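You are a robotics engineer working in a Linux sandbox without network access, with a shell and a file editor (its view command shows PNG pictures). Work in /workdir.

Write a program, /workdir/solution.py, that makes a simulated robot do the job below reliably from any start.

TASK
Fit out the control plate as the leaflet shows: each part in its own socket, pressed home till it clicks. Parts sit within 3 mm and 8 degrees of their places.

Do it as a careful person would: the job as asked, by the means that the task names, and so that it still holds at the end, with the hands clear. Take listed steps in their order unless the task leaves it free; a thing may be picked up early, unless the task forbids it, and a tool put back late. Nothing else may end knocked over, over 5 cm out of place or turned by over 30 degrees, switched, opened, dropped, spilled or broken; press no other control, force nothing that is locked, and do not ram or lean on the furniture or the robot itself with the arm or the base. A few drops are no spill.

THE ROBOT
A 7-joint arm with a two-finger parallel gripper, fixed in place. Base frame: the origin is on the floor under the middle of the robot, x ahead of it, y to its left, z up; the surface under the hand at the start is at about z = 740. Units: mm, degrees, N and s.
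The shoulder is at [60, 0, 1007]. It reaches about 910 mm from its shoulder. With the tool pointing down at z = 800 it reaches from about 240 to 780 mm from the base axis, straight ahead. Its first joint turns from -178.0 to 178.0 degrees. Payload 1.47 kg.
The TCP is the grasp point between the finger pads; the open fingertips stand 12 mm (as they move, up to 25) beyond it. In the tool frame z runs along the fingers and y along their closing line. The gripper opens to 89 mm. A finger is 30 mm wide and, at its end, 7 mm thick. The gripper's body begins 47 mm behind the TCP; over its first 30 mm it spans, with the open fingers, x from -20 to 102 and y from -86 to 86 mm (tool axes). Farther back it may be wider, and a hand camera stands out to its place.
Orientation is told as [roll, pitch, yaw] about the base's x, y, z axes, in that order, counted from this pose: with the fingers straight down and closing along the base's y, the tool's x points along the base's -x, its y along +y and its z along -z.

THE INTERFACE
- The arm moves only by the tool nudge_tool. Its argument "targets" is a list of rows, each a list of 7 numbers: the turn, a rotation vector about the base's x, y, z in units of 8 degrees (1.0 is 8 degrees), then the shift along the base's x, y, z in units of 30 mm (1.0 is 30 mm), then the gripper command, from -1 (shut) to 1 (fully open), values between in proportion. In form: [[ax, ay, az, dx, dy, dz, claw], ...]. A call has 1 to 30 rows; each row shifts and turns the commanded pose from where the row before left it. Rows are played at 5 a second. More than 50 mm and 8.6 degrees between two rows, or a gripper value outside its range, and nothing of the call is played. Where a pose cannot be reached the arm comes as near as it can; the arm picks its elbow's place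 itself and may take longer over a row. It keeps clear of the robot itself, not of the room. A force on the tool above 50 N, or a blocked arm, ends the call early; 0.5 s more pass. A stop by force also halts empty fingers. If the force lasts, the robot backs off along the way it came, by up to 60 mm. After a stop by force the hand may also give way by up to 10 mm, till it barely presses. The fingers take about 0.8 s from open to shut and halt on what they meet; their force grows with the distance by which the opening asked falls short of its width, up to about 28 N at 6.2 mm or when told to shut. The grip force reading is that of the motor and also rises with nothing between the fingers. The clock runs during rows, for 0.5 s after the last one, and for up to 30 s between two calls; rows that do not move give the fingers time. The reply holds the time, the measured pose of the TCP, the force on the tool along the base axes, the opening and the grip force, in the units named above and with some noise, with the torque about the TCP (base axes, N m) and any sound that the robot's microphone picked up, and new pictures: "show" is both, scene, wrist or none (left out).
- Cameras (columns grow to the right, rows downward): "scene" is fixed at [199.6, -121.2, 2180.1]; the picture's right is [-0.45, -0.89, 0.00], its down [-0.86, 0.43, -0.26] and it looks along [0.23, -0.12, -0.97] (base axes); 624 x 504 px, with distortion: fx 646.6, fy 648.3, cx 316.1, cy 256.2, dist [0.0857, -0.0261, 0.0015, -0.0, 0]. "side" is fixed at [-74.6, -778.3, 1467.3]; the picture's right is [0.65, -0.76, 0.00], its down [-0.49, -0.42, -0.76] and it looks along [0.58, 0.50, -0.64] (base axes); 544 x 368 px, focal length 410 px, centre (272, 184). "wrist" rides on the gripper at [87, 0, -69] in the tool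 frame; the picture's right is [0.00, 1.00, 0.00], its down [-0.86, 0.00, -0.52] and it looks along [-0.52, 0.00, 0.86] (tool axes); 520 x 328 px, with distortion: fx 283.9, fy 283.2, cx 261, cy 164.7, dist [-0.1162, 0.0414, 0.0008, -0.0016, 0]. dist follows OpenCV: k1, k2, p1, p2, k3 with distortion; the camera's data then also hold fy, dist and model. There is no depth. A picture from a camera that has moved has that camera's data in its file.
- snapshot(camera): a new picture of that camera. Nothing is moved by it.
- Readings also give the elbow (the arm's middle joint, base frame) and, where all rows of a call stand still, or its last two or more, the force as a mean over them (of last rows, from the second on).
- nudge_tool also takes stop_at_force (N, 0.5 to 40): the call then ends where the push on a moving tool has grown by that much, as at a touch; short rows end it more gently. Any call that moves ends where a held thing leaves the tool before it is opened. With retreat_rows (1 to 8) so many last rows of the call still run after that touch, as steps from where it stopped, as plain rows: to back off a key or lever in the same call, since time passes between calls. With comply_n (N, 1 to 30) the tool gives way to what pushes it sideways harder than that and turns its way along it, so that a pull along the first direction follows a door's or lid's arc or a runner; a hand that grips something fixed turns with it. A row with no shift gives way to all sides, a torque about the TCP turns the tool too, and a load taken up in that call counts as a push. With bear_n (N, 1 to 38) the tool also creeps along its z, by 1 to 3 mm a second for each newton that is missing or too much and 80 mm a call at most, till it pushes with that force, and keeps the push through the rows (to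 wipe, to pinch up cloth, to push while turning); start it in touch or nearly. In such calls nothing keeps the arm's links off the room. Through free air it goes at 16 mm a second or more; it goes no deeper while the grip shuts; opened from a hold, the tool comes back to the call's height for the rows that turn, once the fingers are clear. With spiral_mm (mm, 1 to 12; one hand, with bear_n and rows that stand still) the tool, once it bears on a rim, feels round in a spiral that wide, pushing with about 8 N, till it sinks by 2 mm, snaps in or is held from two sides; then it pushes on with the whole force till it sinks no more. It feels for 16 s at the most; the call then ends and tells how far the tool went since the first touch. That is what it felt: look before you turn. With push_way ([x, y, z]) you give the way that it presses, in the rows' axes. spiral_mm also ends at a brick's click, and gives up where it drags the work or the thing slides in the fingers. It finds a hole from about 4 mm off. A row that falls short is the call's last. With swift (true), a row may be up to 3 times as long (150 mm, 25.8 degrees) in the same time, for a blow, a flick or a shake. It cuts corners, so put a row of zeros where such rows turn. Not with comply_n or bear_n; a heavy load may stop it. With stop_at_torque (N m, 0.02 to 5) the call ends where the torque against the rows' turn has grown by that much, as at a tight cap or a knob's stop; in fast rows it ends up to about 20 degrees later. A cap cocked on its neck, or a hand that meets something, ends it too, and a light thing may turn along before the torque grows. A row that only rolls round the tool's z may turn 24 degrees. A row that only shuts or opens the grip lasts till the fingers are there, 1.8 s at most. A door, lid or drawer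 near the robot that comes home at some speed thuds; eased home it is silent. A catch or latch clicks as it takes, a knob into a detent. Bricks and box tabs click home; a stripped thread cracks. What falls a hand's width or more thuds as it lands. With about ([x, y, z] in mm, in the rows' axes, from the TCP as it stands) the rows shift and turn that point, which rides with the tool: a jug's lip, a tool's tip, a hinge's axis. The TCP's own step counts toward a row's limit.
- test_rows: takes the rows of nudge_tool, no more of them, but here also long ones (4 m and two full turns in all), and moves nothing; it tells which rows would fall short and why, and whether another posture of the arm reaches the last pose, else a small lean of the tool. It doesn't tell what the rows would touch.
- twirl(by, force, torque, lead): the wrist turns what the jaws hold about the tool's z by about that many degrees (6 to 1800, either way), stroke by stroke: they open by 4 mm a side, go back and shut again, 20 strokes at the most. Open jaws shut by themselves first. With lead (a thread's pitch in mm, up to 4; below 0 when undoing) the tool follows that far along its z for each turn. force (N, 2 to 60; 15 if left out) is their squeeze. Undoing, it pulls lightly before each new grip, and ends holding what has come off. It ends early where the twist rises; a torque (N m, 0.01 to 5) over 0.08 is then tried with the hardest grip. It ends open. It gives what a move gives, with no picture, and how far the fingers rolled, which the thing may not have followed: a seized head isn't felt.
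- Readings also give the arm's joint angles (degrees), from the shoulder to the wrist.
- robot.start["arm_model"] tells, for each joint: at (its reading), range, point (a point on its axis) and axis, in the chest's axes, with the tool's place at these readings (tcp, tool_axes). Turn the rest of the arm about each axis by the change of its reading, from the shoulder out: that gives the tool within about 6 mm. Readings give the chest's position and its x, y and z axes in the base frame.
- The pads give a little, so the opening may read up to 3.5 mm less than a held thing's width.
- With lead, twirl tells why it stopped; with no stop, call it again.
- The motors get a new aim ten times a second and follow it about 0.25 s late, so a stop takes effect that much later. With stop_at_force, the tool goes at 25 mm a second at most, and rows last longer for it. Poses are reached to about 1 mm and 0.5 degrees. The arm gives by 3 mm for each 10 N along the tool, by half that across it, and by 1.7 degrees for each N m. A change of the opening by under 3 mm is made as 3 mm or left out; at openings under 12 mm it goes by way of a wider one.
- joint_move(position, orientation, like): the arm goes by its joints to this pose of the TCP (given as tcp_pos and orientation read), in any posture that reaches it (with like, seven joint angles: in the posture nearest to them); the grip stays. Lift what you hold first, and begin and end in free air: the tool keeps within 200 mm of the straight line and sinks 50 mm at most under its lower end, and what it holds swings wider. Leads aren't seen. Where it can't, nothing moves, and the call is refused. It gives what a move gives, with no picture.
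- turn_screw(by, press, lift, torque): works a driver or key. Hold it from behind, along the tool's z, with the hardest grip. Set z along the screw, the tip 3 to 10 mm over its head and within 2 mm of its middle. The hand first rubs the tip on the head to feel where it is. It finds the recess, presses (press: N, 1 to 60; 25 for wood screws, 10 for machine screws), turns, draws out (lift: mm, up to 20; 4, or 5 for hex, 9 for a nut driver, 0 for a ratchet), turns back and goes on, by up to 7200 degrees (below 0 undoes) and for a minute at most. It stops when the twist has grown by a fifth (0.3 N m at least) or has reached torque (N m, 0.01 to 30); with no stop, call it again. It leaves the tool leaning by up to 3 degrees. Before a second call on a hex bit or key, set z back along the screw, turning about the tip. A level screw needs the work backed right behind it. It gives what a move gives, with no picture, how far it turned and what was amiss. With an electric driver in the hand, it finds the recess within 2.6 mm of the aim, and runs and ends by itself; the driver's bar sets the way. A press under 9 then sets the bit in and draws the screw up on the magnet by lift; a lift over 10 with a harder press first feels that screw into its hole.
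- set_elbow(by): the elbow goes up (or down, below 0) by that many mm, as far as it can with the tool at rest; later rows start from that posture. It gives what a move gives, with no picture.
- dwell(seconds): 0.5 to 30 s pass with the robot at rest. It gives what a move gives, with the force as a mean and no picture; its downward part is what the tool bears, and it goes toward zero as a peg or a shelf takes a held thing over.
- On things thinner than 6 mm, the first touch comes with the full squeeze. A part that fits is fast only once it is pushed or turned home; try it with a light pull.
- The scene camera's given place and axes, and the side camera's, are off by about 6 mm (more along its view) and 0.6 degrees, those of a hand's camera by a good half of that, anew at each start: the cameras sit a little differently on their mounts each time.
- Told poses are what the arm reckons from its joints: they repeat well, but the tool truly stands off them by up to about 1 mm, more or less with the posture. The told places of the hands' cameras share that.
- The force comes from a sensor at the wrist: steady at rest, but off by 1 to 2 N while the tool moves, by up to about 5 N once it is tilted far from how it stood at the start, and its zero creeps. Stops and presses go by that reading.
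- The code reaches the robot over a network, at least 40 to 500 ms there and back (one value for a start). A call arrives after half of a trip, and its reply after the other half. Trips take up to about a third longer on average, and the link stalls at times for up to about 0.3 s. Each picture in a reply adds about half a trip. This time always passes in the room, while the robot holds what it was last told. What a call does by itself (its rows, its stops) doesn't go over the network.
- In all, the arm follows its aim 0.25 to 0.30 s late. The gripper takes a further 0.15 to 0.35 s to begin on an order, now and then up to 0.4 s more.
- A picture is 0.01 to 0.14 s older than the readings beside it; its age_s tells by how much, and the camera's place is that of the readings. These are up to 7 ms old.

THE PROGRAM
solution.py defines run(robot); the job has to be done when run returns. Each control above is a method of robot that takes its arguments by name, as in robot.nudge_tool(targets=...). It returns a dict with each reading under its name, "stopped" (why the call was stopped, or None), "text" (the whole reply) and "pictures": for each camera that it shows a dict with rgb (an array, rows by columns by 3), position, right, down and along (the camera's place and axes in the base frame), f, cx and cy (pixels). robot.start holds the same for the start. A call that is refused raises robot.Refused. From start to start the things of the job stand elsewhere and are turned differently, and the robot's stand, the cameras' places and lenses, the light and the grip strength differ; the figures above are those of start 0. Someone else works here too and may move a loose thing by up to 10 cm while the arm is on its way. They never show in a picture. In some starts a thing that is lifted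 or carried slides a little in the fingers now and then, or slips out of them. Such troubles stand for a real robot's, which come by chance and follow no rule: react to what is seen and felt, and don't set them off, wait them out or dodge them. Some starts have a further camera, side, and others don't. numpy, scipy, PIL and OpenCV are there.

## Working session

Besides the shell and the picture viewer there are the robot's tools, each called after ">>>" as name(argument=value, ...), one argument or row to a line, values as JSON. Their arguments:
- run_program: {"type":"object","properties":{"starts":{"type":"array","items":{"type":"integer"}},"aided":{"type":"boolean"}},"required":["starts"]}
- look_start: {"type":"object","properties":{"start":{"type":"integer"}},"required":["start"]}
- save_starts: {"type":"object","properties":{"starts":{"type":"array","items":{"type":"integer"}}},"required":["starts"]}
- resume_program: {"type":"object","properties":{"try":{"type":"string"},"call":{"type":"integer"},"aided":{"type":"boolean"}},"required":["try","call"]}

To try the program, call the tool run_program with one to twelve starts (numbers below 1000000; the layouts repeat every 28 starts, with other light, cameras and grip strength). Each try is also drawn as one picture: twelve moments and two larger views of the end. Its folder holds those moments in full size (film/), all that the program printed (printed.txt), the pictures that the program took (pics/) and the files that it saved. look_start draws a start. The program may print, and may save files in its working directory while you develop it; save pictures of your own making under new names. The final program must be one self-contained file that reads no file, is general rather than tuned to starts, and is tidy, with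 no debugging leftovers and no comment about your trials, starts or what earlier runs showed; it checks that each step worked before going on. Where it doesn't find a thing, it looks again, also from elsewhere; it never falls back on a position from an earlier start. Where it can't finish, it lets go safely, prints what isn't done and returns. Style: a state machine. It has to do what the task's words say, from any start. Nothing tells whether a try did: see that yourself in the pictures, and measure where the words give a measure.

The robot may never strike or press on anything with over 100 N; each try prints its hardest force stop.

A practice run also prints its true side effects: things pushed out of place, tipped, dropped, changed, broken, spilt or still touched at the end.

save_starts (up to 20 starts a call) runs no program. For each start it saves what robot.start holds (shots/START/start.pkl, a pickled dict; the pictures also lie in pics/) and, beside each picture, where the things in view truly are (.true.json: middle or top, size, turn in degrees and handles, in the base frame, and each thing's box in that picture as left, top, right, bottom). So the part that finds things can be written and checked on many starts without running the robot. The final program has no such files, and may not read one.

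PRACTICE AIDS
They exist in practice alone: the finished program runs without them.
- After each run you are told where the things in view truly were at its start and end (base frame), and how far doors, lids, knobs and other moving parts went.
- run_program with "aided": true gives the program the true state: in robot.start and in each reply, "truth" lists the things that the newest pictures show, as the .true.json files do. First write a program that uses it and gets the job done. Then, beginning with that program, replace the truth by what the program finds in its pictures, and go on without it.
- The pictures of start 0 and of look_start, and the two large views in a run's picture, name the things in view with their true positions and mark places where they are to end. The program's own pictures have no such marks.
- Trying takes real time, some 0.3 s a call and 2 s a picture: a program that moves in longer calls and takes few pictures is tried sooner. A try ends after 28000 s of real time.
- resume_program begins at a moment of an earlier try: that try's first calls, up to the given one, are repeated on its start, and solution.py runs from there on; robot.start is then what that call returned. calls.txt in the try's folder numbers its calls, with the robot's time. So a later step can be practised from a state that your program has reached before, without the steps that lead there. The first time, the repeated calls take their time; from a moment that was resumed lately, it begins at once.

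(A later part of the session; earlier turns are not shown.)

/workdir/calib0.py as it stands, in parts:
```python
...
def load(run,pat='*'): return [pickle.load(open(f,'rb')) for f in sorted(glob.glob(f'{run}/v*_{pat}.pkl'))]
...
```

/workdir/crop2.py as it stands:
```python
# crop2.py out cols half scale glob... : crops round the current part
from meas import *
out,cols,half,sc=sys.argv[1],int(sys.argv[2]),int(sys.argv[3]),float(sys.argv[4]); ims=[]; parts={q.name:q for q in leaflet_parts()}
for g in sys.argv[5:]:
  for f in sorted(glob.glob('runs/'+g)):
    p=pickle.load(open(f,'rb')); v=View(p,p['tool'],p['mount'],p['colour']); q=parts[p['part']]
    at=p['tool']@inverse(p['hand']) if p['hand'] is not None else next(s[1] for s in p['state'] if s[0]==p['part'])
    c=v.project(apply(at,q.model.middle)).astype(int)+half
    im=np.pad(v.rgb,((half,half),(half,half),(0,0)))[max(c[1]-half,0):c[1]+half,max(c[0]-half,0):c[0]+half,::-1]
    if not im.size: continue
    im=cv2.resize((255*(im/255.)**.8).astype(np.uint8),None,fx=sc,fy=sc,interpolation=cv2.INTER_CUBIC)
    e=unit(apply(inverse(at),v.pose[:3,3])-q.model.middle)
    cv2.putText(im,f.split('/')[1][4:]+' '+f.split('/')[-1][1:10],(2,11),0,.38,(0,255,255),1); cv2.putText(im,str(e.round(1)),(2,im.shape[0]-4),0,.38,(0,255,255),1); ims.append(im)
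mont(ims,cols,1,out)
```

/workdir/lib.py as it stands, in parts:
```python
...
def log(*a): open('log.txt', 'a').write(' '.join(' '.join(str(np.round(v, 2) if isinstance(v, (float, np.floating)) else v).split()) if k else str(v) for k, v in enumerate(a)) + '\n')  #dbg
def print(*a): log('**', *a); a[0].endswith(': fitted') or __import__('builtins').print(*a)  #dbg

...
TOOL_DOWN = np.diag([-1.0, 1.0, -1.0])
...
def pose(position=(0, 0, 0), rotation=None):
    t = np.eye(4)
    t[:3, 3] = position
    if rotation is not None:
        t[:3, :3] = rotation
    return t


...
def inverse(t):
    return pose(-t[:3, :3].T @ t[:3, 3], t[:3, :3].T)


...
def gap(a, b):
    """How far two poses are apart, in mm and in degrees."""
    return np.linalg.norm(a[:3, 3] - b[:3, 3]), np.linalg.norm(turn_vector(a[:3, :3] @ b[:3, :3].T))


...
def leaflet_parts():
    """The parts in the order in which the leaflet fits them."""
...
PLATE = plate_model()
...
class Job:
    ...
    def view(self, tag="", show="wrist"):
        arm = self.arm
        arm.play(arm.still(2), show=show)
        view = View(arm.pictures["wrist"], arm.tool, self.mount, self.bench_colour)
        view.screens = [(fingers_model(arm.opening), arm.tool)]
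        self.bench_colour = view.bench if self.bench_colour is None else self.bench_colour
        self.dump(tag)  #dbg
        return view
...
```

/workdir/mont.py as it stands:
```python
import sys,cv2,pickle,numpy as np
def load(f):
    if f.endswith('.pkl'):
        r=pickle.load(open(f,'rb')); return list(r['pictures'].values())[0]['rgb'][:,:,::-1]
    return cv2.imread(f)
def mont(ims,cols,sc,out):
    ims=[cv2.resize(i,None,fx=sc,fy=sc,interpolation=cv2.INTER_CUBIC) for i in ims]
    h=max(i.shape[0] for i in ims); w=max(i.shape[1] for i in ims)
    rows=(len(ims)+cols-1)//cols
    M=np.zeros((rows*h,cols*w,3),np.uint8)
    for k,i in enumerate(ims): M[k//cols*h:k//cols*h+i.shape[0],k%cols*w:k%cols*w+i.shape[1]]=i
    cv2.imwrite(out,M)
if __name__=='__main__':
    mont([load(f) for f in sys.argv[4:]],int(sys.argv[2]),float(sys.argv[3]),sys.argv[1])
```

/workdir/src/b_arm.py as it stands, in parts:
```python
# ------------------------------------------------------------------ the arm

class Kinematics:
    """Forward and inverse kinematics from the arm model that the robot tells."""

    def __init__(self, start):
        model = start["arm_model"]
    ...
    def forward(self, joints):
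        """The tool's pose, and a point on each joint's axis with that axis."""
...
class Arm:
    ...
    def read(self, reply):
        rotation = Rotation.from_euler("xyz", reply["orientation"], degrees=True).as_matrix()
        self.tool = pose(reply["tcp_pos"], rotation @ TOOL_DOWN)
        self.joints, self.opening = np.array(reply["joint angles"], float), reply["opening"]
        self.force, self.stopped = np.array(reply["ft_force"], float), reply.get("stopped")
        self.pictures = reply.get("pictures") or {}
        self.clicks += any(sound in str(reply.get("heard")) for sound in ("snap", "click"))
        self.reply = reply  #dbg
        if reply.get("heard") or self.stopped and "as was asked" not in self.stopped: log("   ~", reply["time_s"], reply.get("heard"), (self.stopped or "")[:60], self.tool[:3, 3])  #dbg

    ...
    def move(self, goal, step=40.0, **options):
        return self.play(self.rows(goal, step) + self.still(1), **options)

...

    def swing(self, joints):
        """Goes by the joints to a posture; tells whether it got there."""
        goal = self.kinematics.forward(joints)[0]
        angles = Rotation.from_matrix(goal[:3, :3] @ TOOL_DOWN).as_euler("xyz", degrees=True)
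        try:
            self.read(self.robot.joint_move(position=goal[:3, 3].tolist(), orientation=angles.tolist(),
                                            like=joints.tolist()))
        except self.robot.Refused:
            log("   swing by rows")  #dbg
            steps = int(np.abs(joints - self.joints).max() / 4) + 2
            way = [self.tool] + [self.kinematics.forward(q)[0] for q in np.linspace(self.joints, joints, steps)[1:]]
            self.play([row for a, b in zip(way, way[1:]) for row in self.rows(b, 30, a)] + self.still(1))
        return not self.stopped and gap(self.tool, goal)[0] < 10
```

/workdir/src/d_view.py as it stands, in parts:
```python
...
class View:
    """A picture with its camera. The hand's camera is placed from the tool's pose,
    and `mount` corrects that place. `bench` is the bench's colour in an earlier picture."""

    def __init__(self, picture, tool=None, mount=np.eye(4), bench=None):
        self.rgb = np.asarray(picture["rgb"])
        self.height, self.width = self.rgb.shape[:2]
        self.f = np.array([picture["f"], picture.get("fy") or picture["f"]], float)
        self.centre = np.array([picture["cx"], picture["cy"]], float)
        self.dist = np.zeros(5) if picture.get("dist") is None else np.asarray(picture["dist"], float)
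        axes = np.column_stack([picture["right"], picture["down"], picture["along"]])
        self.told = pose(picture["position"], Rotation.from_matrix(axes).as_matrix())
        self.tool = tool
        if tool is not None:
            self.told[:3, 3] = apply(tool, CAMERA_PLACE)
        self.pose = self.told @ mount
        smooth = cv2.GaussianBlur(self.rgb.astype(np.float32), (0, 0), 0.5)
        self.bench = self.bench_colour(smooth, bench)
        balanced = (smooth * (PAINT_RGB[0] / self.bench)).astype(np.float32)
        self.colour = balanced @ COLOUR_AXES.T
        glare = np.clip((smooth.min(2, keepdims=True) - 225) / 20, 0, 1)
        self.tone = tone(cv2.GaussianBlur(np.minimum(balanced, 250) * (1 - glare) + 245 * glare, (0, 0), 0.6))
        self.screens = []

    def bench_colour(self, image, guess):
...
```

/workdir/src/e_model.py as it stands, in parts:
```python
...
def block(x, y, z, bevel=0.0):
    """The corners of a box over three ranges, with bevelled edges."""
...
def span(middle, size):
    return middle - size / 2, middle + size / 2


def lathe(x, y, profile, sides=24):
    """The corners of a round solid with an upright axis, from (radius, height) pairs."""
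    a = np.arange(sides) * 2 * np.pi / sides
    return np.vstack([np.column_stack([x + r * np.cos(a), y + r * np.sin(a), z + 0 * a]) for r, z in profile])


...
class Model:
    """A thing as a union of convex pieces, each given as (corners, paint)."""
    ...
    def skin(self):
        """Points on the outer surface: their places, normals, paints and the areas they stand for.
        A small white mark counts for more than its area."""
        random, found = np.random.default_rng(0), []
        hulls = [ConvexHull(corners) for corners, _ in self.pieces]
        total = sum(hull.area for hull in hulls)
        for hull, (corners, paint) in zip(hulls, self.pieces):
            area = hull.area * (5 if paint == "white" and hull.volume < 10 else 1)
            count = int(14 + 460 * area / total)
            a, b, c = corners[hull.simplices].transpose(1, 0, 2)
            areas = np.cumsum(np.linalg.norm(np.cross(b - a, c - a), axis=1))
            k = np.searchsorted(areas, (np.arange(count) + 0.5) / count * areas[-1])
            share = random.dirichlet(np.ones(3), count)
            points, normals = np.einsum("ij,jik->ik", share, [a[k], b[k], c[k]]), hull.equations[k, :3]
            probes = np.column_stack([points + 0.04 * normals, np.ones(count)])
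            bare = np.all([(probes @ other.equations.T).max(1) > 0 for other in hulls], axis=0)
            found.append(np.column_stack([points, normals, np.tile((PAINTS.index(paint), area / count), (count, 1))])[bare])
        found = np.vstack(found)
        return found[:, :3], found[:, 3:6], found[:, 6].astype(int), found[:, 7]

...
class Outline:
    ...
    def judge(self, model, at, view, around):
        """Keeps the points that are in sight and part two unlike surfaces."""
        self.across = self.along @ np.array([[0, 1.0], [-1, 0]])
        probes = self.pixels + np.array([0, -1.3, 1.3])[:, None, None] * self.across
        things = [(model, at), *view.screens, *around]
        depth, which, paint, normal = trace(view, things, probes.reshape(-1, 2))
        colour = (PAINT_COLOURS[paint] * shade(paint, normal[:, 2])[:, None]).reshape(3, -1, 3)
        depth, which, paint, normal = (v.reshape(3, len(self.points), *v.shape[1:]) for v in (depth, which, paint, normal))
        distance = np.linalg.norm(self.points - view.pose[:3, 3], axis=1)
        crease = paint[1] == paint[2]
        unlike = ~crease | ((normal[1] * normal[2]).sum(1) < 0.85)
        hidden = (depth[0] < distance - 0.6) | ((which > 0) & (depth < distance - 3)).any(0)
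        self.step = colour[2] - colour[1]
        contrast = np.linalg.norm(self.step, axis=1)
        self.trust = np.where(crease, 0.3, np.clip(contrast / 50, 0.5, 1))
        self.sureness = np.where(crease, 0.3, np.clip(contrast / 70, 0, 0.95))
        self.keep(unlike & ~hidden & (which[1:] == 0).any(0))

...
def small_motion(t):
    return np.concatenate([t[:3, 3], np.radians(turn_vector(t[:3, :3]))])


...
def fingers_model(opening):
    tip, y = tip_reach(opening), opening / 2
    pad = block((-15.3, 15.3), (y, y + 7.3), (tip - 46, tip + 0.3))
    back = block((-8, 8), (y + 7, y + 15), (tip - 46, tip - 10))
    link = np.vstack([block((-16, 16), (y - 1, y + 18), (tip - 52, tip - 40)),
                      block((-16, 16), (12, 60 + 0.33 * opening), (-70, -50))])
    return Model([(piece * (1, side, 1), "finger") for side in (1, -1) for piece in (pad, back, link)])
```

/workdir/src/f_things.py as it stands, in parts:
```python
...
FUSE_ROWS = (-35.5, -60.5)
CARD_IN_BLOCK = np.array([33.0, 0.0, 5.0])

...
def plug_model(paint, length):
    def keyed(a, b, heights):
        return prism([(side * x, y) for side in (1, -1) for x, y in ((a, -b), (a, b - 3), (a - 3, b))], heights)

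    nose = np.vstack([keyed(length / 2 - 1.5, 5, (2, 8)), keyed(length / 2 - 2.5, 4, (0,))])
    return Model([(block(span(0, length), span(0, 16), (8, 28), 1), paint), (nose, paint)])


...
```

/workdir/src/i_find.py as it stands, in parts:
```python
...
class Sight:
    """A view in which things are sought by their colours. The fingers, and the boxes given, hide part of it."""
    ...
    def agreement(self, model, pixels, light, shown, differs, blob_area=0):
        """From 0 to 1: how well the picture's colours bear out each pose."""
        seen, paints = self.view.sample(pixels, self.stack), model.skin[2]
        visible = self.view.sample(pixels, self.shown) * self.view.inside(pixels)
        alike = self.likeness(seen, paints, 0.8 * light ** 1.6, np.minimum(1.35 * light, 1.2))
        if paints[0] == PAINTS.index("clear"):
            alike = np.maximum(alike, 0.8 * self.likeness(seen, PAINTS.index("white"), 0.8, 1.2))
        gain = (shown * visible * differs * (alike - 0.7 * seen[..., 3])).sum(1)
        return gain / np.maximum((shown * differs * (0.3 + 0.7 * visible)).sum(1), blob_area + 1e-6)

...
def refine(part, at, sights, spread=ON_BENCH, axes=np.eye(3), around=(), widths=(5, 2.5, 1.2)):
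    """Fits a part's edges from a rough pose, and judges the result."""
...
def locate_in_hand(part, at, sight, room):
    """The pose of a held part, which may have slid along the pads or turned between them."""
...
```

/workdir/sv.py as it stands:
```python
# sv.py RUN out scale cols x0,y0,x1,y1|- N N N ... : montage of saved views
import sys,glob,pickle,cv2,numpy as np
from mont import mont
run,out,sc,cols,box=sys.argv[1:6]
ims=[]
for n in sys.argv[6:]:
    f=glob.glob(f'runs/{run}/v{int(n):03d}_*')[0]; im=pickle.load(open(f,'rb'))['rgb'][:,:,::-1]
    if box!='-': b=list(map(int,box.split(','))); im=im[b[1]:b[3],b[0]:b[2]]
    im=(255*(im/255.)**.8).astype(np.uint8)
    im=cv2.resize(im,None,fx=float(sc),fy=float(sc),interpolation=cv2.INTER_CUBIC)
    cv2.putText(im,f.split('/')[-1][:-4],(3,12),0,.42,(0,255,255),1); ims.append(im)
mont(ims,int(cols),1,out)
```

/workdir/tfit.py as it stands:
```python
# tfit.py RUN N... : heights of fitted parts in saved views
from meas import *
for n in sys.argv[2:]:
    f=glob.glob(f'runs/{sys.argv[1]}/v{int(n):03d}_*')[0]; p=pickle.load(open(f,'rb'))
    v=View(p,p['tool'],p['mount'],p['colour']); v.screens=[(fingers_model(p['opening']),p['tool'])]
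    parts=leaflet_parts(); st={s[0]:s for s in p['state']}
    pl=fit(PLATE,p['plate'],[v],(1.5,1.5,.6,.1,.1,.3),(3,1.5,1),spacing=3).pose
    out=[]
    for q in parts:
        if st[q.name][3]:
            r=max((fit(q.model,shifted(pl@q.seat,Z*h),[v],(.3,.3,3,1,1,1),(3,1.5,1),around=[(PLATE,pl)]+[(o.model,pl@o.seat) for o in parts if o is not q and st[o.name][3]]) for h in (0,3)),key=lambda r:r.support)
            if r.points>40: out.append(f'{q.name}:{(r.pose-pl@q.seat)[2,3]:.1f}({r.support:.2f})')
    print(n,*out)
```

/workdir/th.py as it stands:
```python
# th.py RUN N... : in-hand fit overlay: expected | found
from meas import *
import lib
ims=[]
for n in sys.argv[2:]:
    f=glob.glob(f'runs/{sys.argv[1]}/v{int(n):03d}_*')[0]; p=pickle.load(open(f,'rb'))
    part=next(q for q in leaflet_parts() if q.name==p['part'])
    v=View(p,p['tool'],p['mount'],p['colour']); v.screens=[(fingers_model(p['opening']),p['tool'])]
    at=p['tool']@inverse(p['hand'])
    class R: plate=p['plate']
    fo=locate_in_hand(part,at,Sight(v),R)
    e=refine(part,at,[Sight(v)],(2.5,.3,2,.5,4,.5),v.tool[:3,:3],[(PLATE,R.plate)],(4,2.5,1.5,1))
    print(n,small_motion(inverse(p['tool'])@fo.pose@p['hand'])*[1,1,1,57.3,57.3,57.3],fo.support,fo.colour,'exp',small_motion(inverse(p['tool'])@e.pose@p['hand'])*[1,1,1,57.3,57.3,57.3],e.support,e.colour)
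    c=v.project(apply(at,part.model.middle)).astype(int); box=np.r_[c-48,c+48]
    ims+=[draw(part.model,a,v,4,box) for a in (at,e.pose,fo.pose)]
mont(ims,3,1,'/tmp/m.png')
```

View /tmp/m.png

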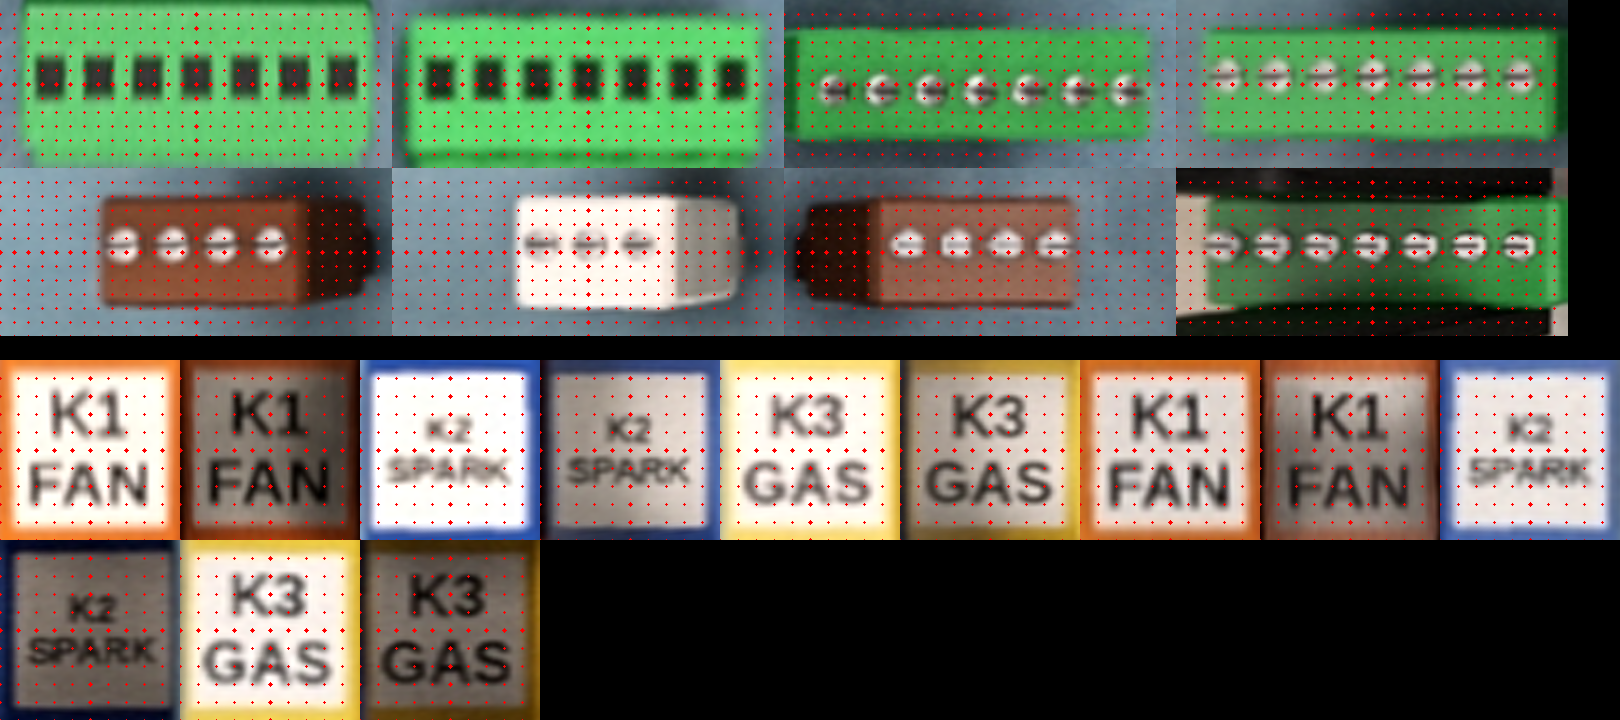

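```bash
cd /workdir && cp -r src src_v1
python3 - <<'EOF'
import re
def sub(f,a,b,n=1):
    s=open(f).read(); assert s.count(a)>=1,(f,a); open(f,'w').write(s.replace(a,b) if n==0 else s.replace(a,b,n))
# ---- arm
s=open('src/b_arm.py').read()
i=s.index('    def swing(self, joints):')
s=s[:i]+'''    def swing(self, joints):
        """Goes to a posture with all joints in step, by hops too short to stray; tells whether it got there."""
        hops = int((np.abs(joints - self.joints) / LONGEST_HOP).max()) + 1
        return all(self.hop(q) for q in np.linspace(self.joints, joints, hops + 1)[1:])

    def hop(self, joints):
        goal = self.kinematics.forward(joints)[0]
        angles = Rotation.from_matrix(goal[:3, :3] @ TOOL_DOWN).as_euler("xyz", degrees=True)
        try:
            self.read(self.robot.joint_move(position=goal[:3, 3].tolist(), orientation=angles.tolist(),
                                            like=joints.tolist()))
        except self.robot.Refused:
            log("   hop by rows", self.joints, joints)  #dbg
            self.move(goal, 20)
        if np.abs(joints - self.joints).max() > 8 and not self.stopped: log("   HOP OFF", joints, self.joints)  #dbg
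        return not self.stopped and gap(self.tool, goal)[0] < 10
'''
s=s.replace('''# ------------------------------------------------------------------ the arm

''','''# ------------------------------------------------------------------ the arm

LONGEST_HOP = np.array([60, 35, 35, 40, 45, 35, 360])


''')
s=s.replace('''        self.reply = reply  #dbg
''','''        self.reply = reply; self.calls = getattr(self, "calls", -1) + 1  #dbg
        open("trace.txt", "a").write(f"{self.calls} {reply['time_s']} {self.tool[:3, 3]} q{self.joints} F{self.force} T{np.array(reply['wrist_torque'])} o{self.opening} {reply.get('heard') or ''} {(self.stopped or '')[:50]}\\n")  #dbg
''')
open('src/b_arm.py','w').write(s)
# ---- models
sub('src/f_things.py','''    return Model([(block(span(0, length), span(0, 16), (8, 28), 1), paint), (nose, paint)])''',
'''    poles = np.arange(4.5, length, 7) - length / 2
    screws = [(lathe(x, 1, ((2.3, 28), (2.3, 28.5)), 10), "metal") for x in poles]
    inlets = [(block(span(x, 4.4), (-8.05, -8), (16.2, 21.8)), "black") for x in poles]
    return Model([(block(span(0, length), span(0, 16), (8, 28), 1), paint), (nose, paint), *screws, *inlets])''')
sub('src/f_things.py','''CARD_IN_BLOCK =''','''RELAY_LETTERS = np.array([(side * x, y, 40) for side in (1, -1) for x in (4.7, 5.3, 5.9) for y in (-1.6, -2.4, -3.2)])
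CARD_IN_BLOCK =''')
sub('src/e_model.py','''            count = int(14 + 460 * area / total)''','''            count = int(np.clip(300 / len(hulls), 8, 14) + 460 * area / total)''') if 0 else None
sub('src/e_model.py','''        self.sureness = np.where(crease, 0.3, np.clip(contrast / 70, 0, 0.95))''','''        self.sureness = np.where(crease, 0.3, np.clip(contrast / 70, 0, 0.95)) * view.light''')
sub('src/d_view.py','''        self.screens = []
''','''        self.screens, self.light = [], 1.0
''')
sub('src/d_view.py','''and `mount` corrects that place. `bench` is the bench's colour in an earlier picture."""''','''and `mount` corrects that place. `bench` is the bench's colour in an earlier picture.
    `screens` are the models in front of what is sought, and `light` is how much of it the fingers may leave."""''')
sub('src/i_find.py','''0.8 * light ** 1.6, np''','''0.8 * self.view.light * light ** 1.6, np''')
EOF
python3 build.py lib && cat > th2.py <<'EOF'
# th2.py LIGHT globs : all in-hand fits
from meas import *
parts={q.name:q for q in leaflet_parts()}
for g in sys.argv[2:]:
  for f in sorted(glob.glob('runs/'+g)):
    p=pickle.load(open(f,'rb')); part=parts[p['part']]
    v=View(p,p['tool'],p['mount'],p['colour']); v.screens=[(fingers_model(p['opening']),p['tool'])]; v.light=float(sys.argv[1])
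    at=p['tool']@inverse(p['hand'])
    class R: plate=p['plate']
    fo=locate_in_hand(part,at,Sight(v),R)
    e=refine(part,at,[Sight(v)],(2.5,.3,2,.5,4,.5),v.tool[:3,:3],[(PLATE,R.plate)],(4,2.5,1.5,1))
    m=lambda r:(small_motion(inverse(p['tool'])@r.pose@p['hand'])*[1,1,1,57.3,57.3,57.3])[[0,2,4]].round(1)
    if sum(gap(fo.pose,at))>3 or fo.support<.55: print(f[9:-4],m(fo),round(fo.support,2),round(fo.colour,2),'| exp',m(e),round(e.support,2),round(e.colour,2))
EOF
timeout 550 python3 th2.py 0.3 '012_*/v*held*'
```

```text
start2/v039_held_blue-relay [-3.1  1.6  4.5] 0.72 0.42 | exp [-2.9  1.5  4.4] 0.72 0.42
start2/v045_held_yellow-relay [-1.3  2.2 -0.7] 0.81 0.8 | exp [-1.1  2.  -0.7] 0.79 0.8
start2/v047_held_yellow-relay [ 1.5  2.6 -2.7] 0.74 0.82 | exp [-6.   5.6  9.5] 0.55 0.76
start2/v083_held_white-plug [-7.3  8.5 17.4] 0.68 0.95 | exp [-1.7  3.   5.8] 0.69 0.91
start2/v103_held_fuse-cover [-0.2  4.7 -0.4] 0.78 0.88 | exp [-0.2  4.7 -0.4] 0.78 0.88
start22/v034_held_orange-relay [-2.5  1.3  2.4] 0.74 0.35 | exp [-2.3  1.1  2.3] 0.73 0.35
start22/v046_held_yellow-relay [-2.3  1.7  3. ] 0.65 0.7 | exp [-2.3  1.7  3. ] 0.65 0.7
start22/v074_held_white-plug [-0.4 -1.6  2.2] 0.62 0.22 | exp [-0.4 -1.6  2.2] 0.62 0.22
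start22/v075_held_white-plug [-2.3  1.9 38.3] 0.68 0.7 | exp [  8.    2.6 -17.4] 0.14 -0.11
start22/v076_held_white-plug [-20.4  -0.5  48.3] 0.68 0.75 | exp [-0.3  2.9 -3.4] 0.34 0.71
start22/v077_held_white-plug [ 0.3 -2.   2.6] 0.61 0.18 | exp [ 0.3 -2.   2.6] 0.61 0.18
start22/v078_held_white-plug [-1.3  3.  34.7] 0.67 0.77 | exp [ 0.9 -2.9  3.8] 0.15 -0.12
start22/v079_held_white-plug [-0.5 -1.2  2.4] 0.57 0.3 | exp [-0.5 -1.2  2.4] 0.57 0.3
start22/v080_held_white-plug [ 0.3  1.  36.6] 0.67 0.75 | exp [ 7.  -3.5 -4.7] 0.16 -0.22
start22/v081_held_white-plug [ 0.5 -1.1  1.3] 0.62 0.22 | exp [ 0.5 -1.1  1.3] 0.62 0.22
start5/v030_held_orange-relay [-0.4  1.  -1.3] 0.74 0.48 | exp [-0.2  0.8 -1.4] 0.72 0.48
start5/v032_held_orange-relay [ 0.4  6.  -3. ] 0.83 0.51 | exp [-2.8  3.   8.3] 0.47 0.4
start5/v045_held_blue-relay [-0.4  0.9 -2. ] 0.58 0.5 | exp [-0.2  0.7 -2. ] 0.57 0.5
start5/v059_held_yellow-relay [2.5 5.1 2.4] 0.81 0.81 | exp [ 1.4 -0.1 -1.6] 0.49 0.36
start5/v062_held_yellow-relay [0.  6.7 2.5] 0.7 0.65 | exp [10.2 -8.9  1.9] 0.37 0.49
start5/v069_held_green-plug [-0.2  5.6  6.5] 0.77 0.87 | exp [ -0.9   4.8 -18.7] 0.36 0.27
start5/v074_held_green-plug [ 0.   3.7 -8. ] 0.54 0.75 | exp [-0.1  4.  -8.3] 0.53 0.74
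```

```bash
cd /workdir && sed -i "s/v.screens=\[(fingers_model(p\['opening'\]),p\['tool'\])\]$/v.screens=[(fingers_model(p['opening']),p['tool'])]; v.light=.3/; s/mont(ims,3,1/mont(ims,6,.66/" th.py && timeout 200 python3 th.py 012_start22 72 73 74 75 76 77 && cp /tmp/m.png /tmp/a.png && timeout 200 python3 th.py 012_start5 69 74 >/dev/null && python3 -c "
from mont import *
import numpy as np
cv2.imwrite('/tmp/m.png',np.vstack([cv2.imread('/tmp/a.png'),cv2.imread('/tmp/m.png')]))"; grep -n -A22 "FIND white plug" runs/012_start22/log.txt | cut -c1-130 | head -40
```

```text
239:762 FIND white plug
240-   found [-0.18 1.1 0.09] 1.16 up [0. 1. 0.] 0.69 0.97 rival -0.03
241-767 PLAN white plug
242-   move [365. 120. 749.] -30 43.0 23.0 43.0 (60, array([375., 295.]))
243-767 APPROACH white plug
244-   found [-0.02 0.6 -0.02] 0.65 up [ 0. 1. -0.] 0.7 0.95 rival -0.05
245-772 GRASP white plug
246-   grip [-0.03 0.3 -0.48] 23.1 27.6 [ 1.4 0. -0.7]
247-781 CARRY white plug
248-   swing by rows
249-   held [-8.95 -0.35 8.38 -0.1 14.03 -0.22] 0.79 0.82
250-** white plug: slid in the fingers
251-791 CARRY white plug
252-   held [ 0.53 -0.2 -1.02 -0.08 0.24 -0.12] 0.82 0.8
253-797 SET_DOWN white plug
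254-   set [-0.06 -0.1 -3.06] [ 0.8 3. -2.9]
255-808 PLAN white plug
256-   move [375. 295. 741.] 0 36.0 16.0 28.0 fit
257-808 APPROACH white plug
258-   found [ 5. 22.25 -5.68] 90.0 up [0. 1. 0.] 0.74 0.97 rival -0.08
259-** white plug: has moved
260:816 FIND white plug
261-   found [-0.63 0.23 0.02] 0.74 up [ 0. 1. -0.] 0.65 0.96 rival -0.04
262-821 PLAN white plug
263-   move [377. 304. 749.] 60 43.0 23.0 43.0 (-30, array([375., 295.]))
264-821 APPROACH white plug
265-   found [ 0.39 0.38 -0.32] 0.05 up [ 0. 1. -0.] 0.7 0.96 rival -0.03
266-828 GRASP white plug
267-   grip [-0.34 -0.48 -0.1 ] 23.1 28.1 [-1. -4.5 -1.1]
268-840 CARRY white plug
269-   held [ 3.23 -0.05 -0.21 0.04 -38.89 -0.01] 0.22 0.63
270-** white plug: slid in the fingers
271-849 CARRY white plug
272-   held [ 9.9 0.16 14.98 0.02 -9.6 0.14] 0.47 0.27
273-** white plug: slid in the fingers
274-855 CARRY white plug
275-   held [-20.57 -0.09 -0.3 -0.18 47.92 -0.02] 0.65 0.39
276-** white plug: slid in the fingers
277-860 CARRY white plug
278-   held [ 3.25 0.33 -1.9 0.22 -34.34 0.1 ] 0.23 0.6Traceback (most recent call last):
  File "/workdir/th.py", line 9, in <module>
    at=p['tool']@inverse(p['hand'])
                 ~~~~~~~^^^^^^^^^^^
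  File "/workdir/lib.py", line 56, in inverse
    return pose(-t[:3, :3].T @ t[:3, 3], t[:3, :3].T)
                 ~^^^^^^^^
TypeError: 'NoneType' object is not subscriptable
```

```bash
cd /workdir && timeout 200 python3 th.py 012_start22 74 75 76 77 && cp /tmp/m.png /tmp/a.png && timeout 200 python3 th.py 012_start5 69 74  && python3 -c "
from mont import *
import numpy as np
cv2.imwrite('/tmp/m.png',np.vstack([cv2.imread('/tmp/a.png'),cv2.imread('/tmp/m.png')]))"
```

```text
74 [-0.37  0.11 -1.62 -0.09  2.2   0.14] 0.620108572249719 0.21706040967116244 exp [-0.37  0.11 -1.62 -0.09  2.2   0.14] 0.620108572249719 0.21706040967116244
75 [-2.32  0.11  1.93 -0.23 38.27 -0.06] 0.6829601115442793 0.7022758625194545 exp [  8.     0.12   2.62  -0.08 -17.4    0.13] 0.14357847987705488 -0.111451039668573
76 [-20.45  -0.08  -0.52  -0.16  48.3   -0.03] 0.6806419868090844 0.7519629829657364 exp [-0.33 -0.01  2.93 -0.02 -3.36 -0.09] 0.3438233948103883 0.7138352267719246
77 [ 0.31  0.37 -1.96  0.08  2.56  0.25] 0.6074744962002641 0.17917597084899697 exp [ 0.31  0.37 -1.96  0.08  2.56  0.25] 0.6074744962002641 0.17917597084899697
69 [-0.16  0.21  5.62 -0.19  6.51  0.25] 0.7681552207423799 0.8714614298984876 exp [ -0.88   0.42   4.84  -0.11 -18.71   0.2 ] 0.359760314450385 0.27440425885797154
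74 [ 0.01  0.2   3.72  0.19 -8.04  0.14] 0.5392650806899161 0.7473590656806001 exp [-0.12  0.19  4.03  0.18 -8.34  0.17] 0.5330976171105511 0.7438664381349614
```

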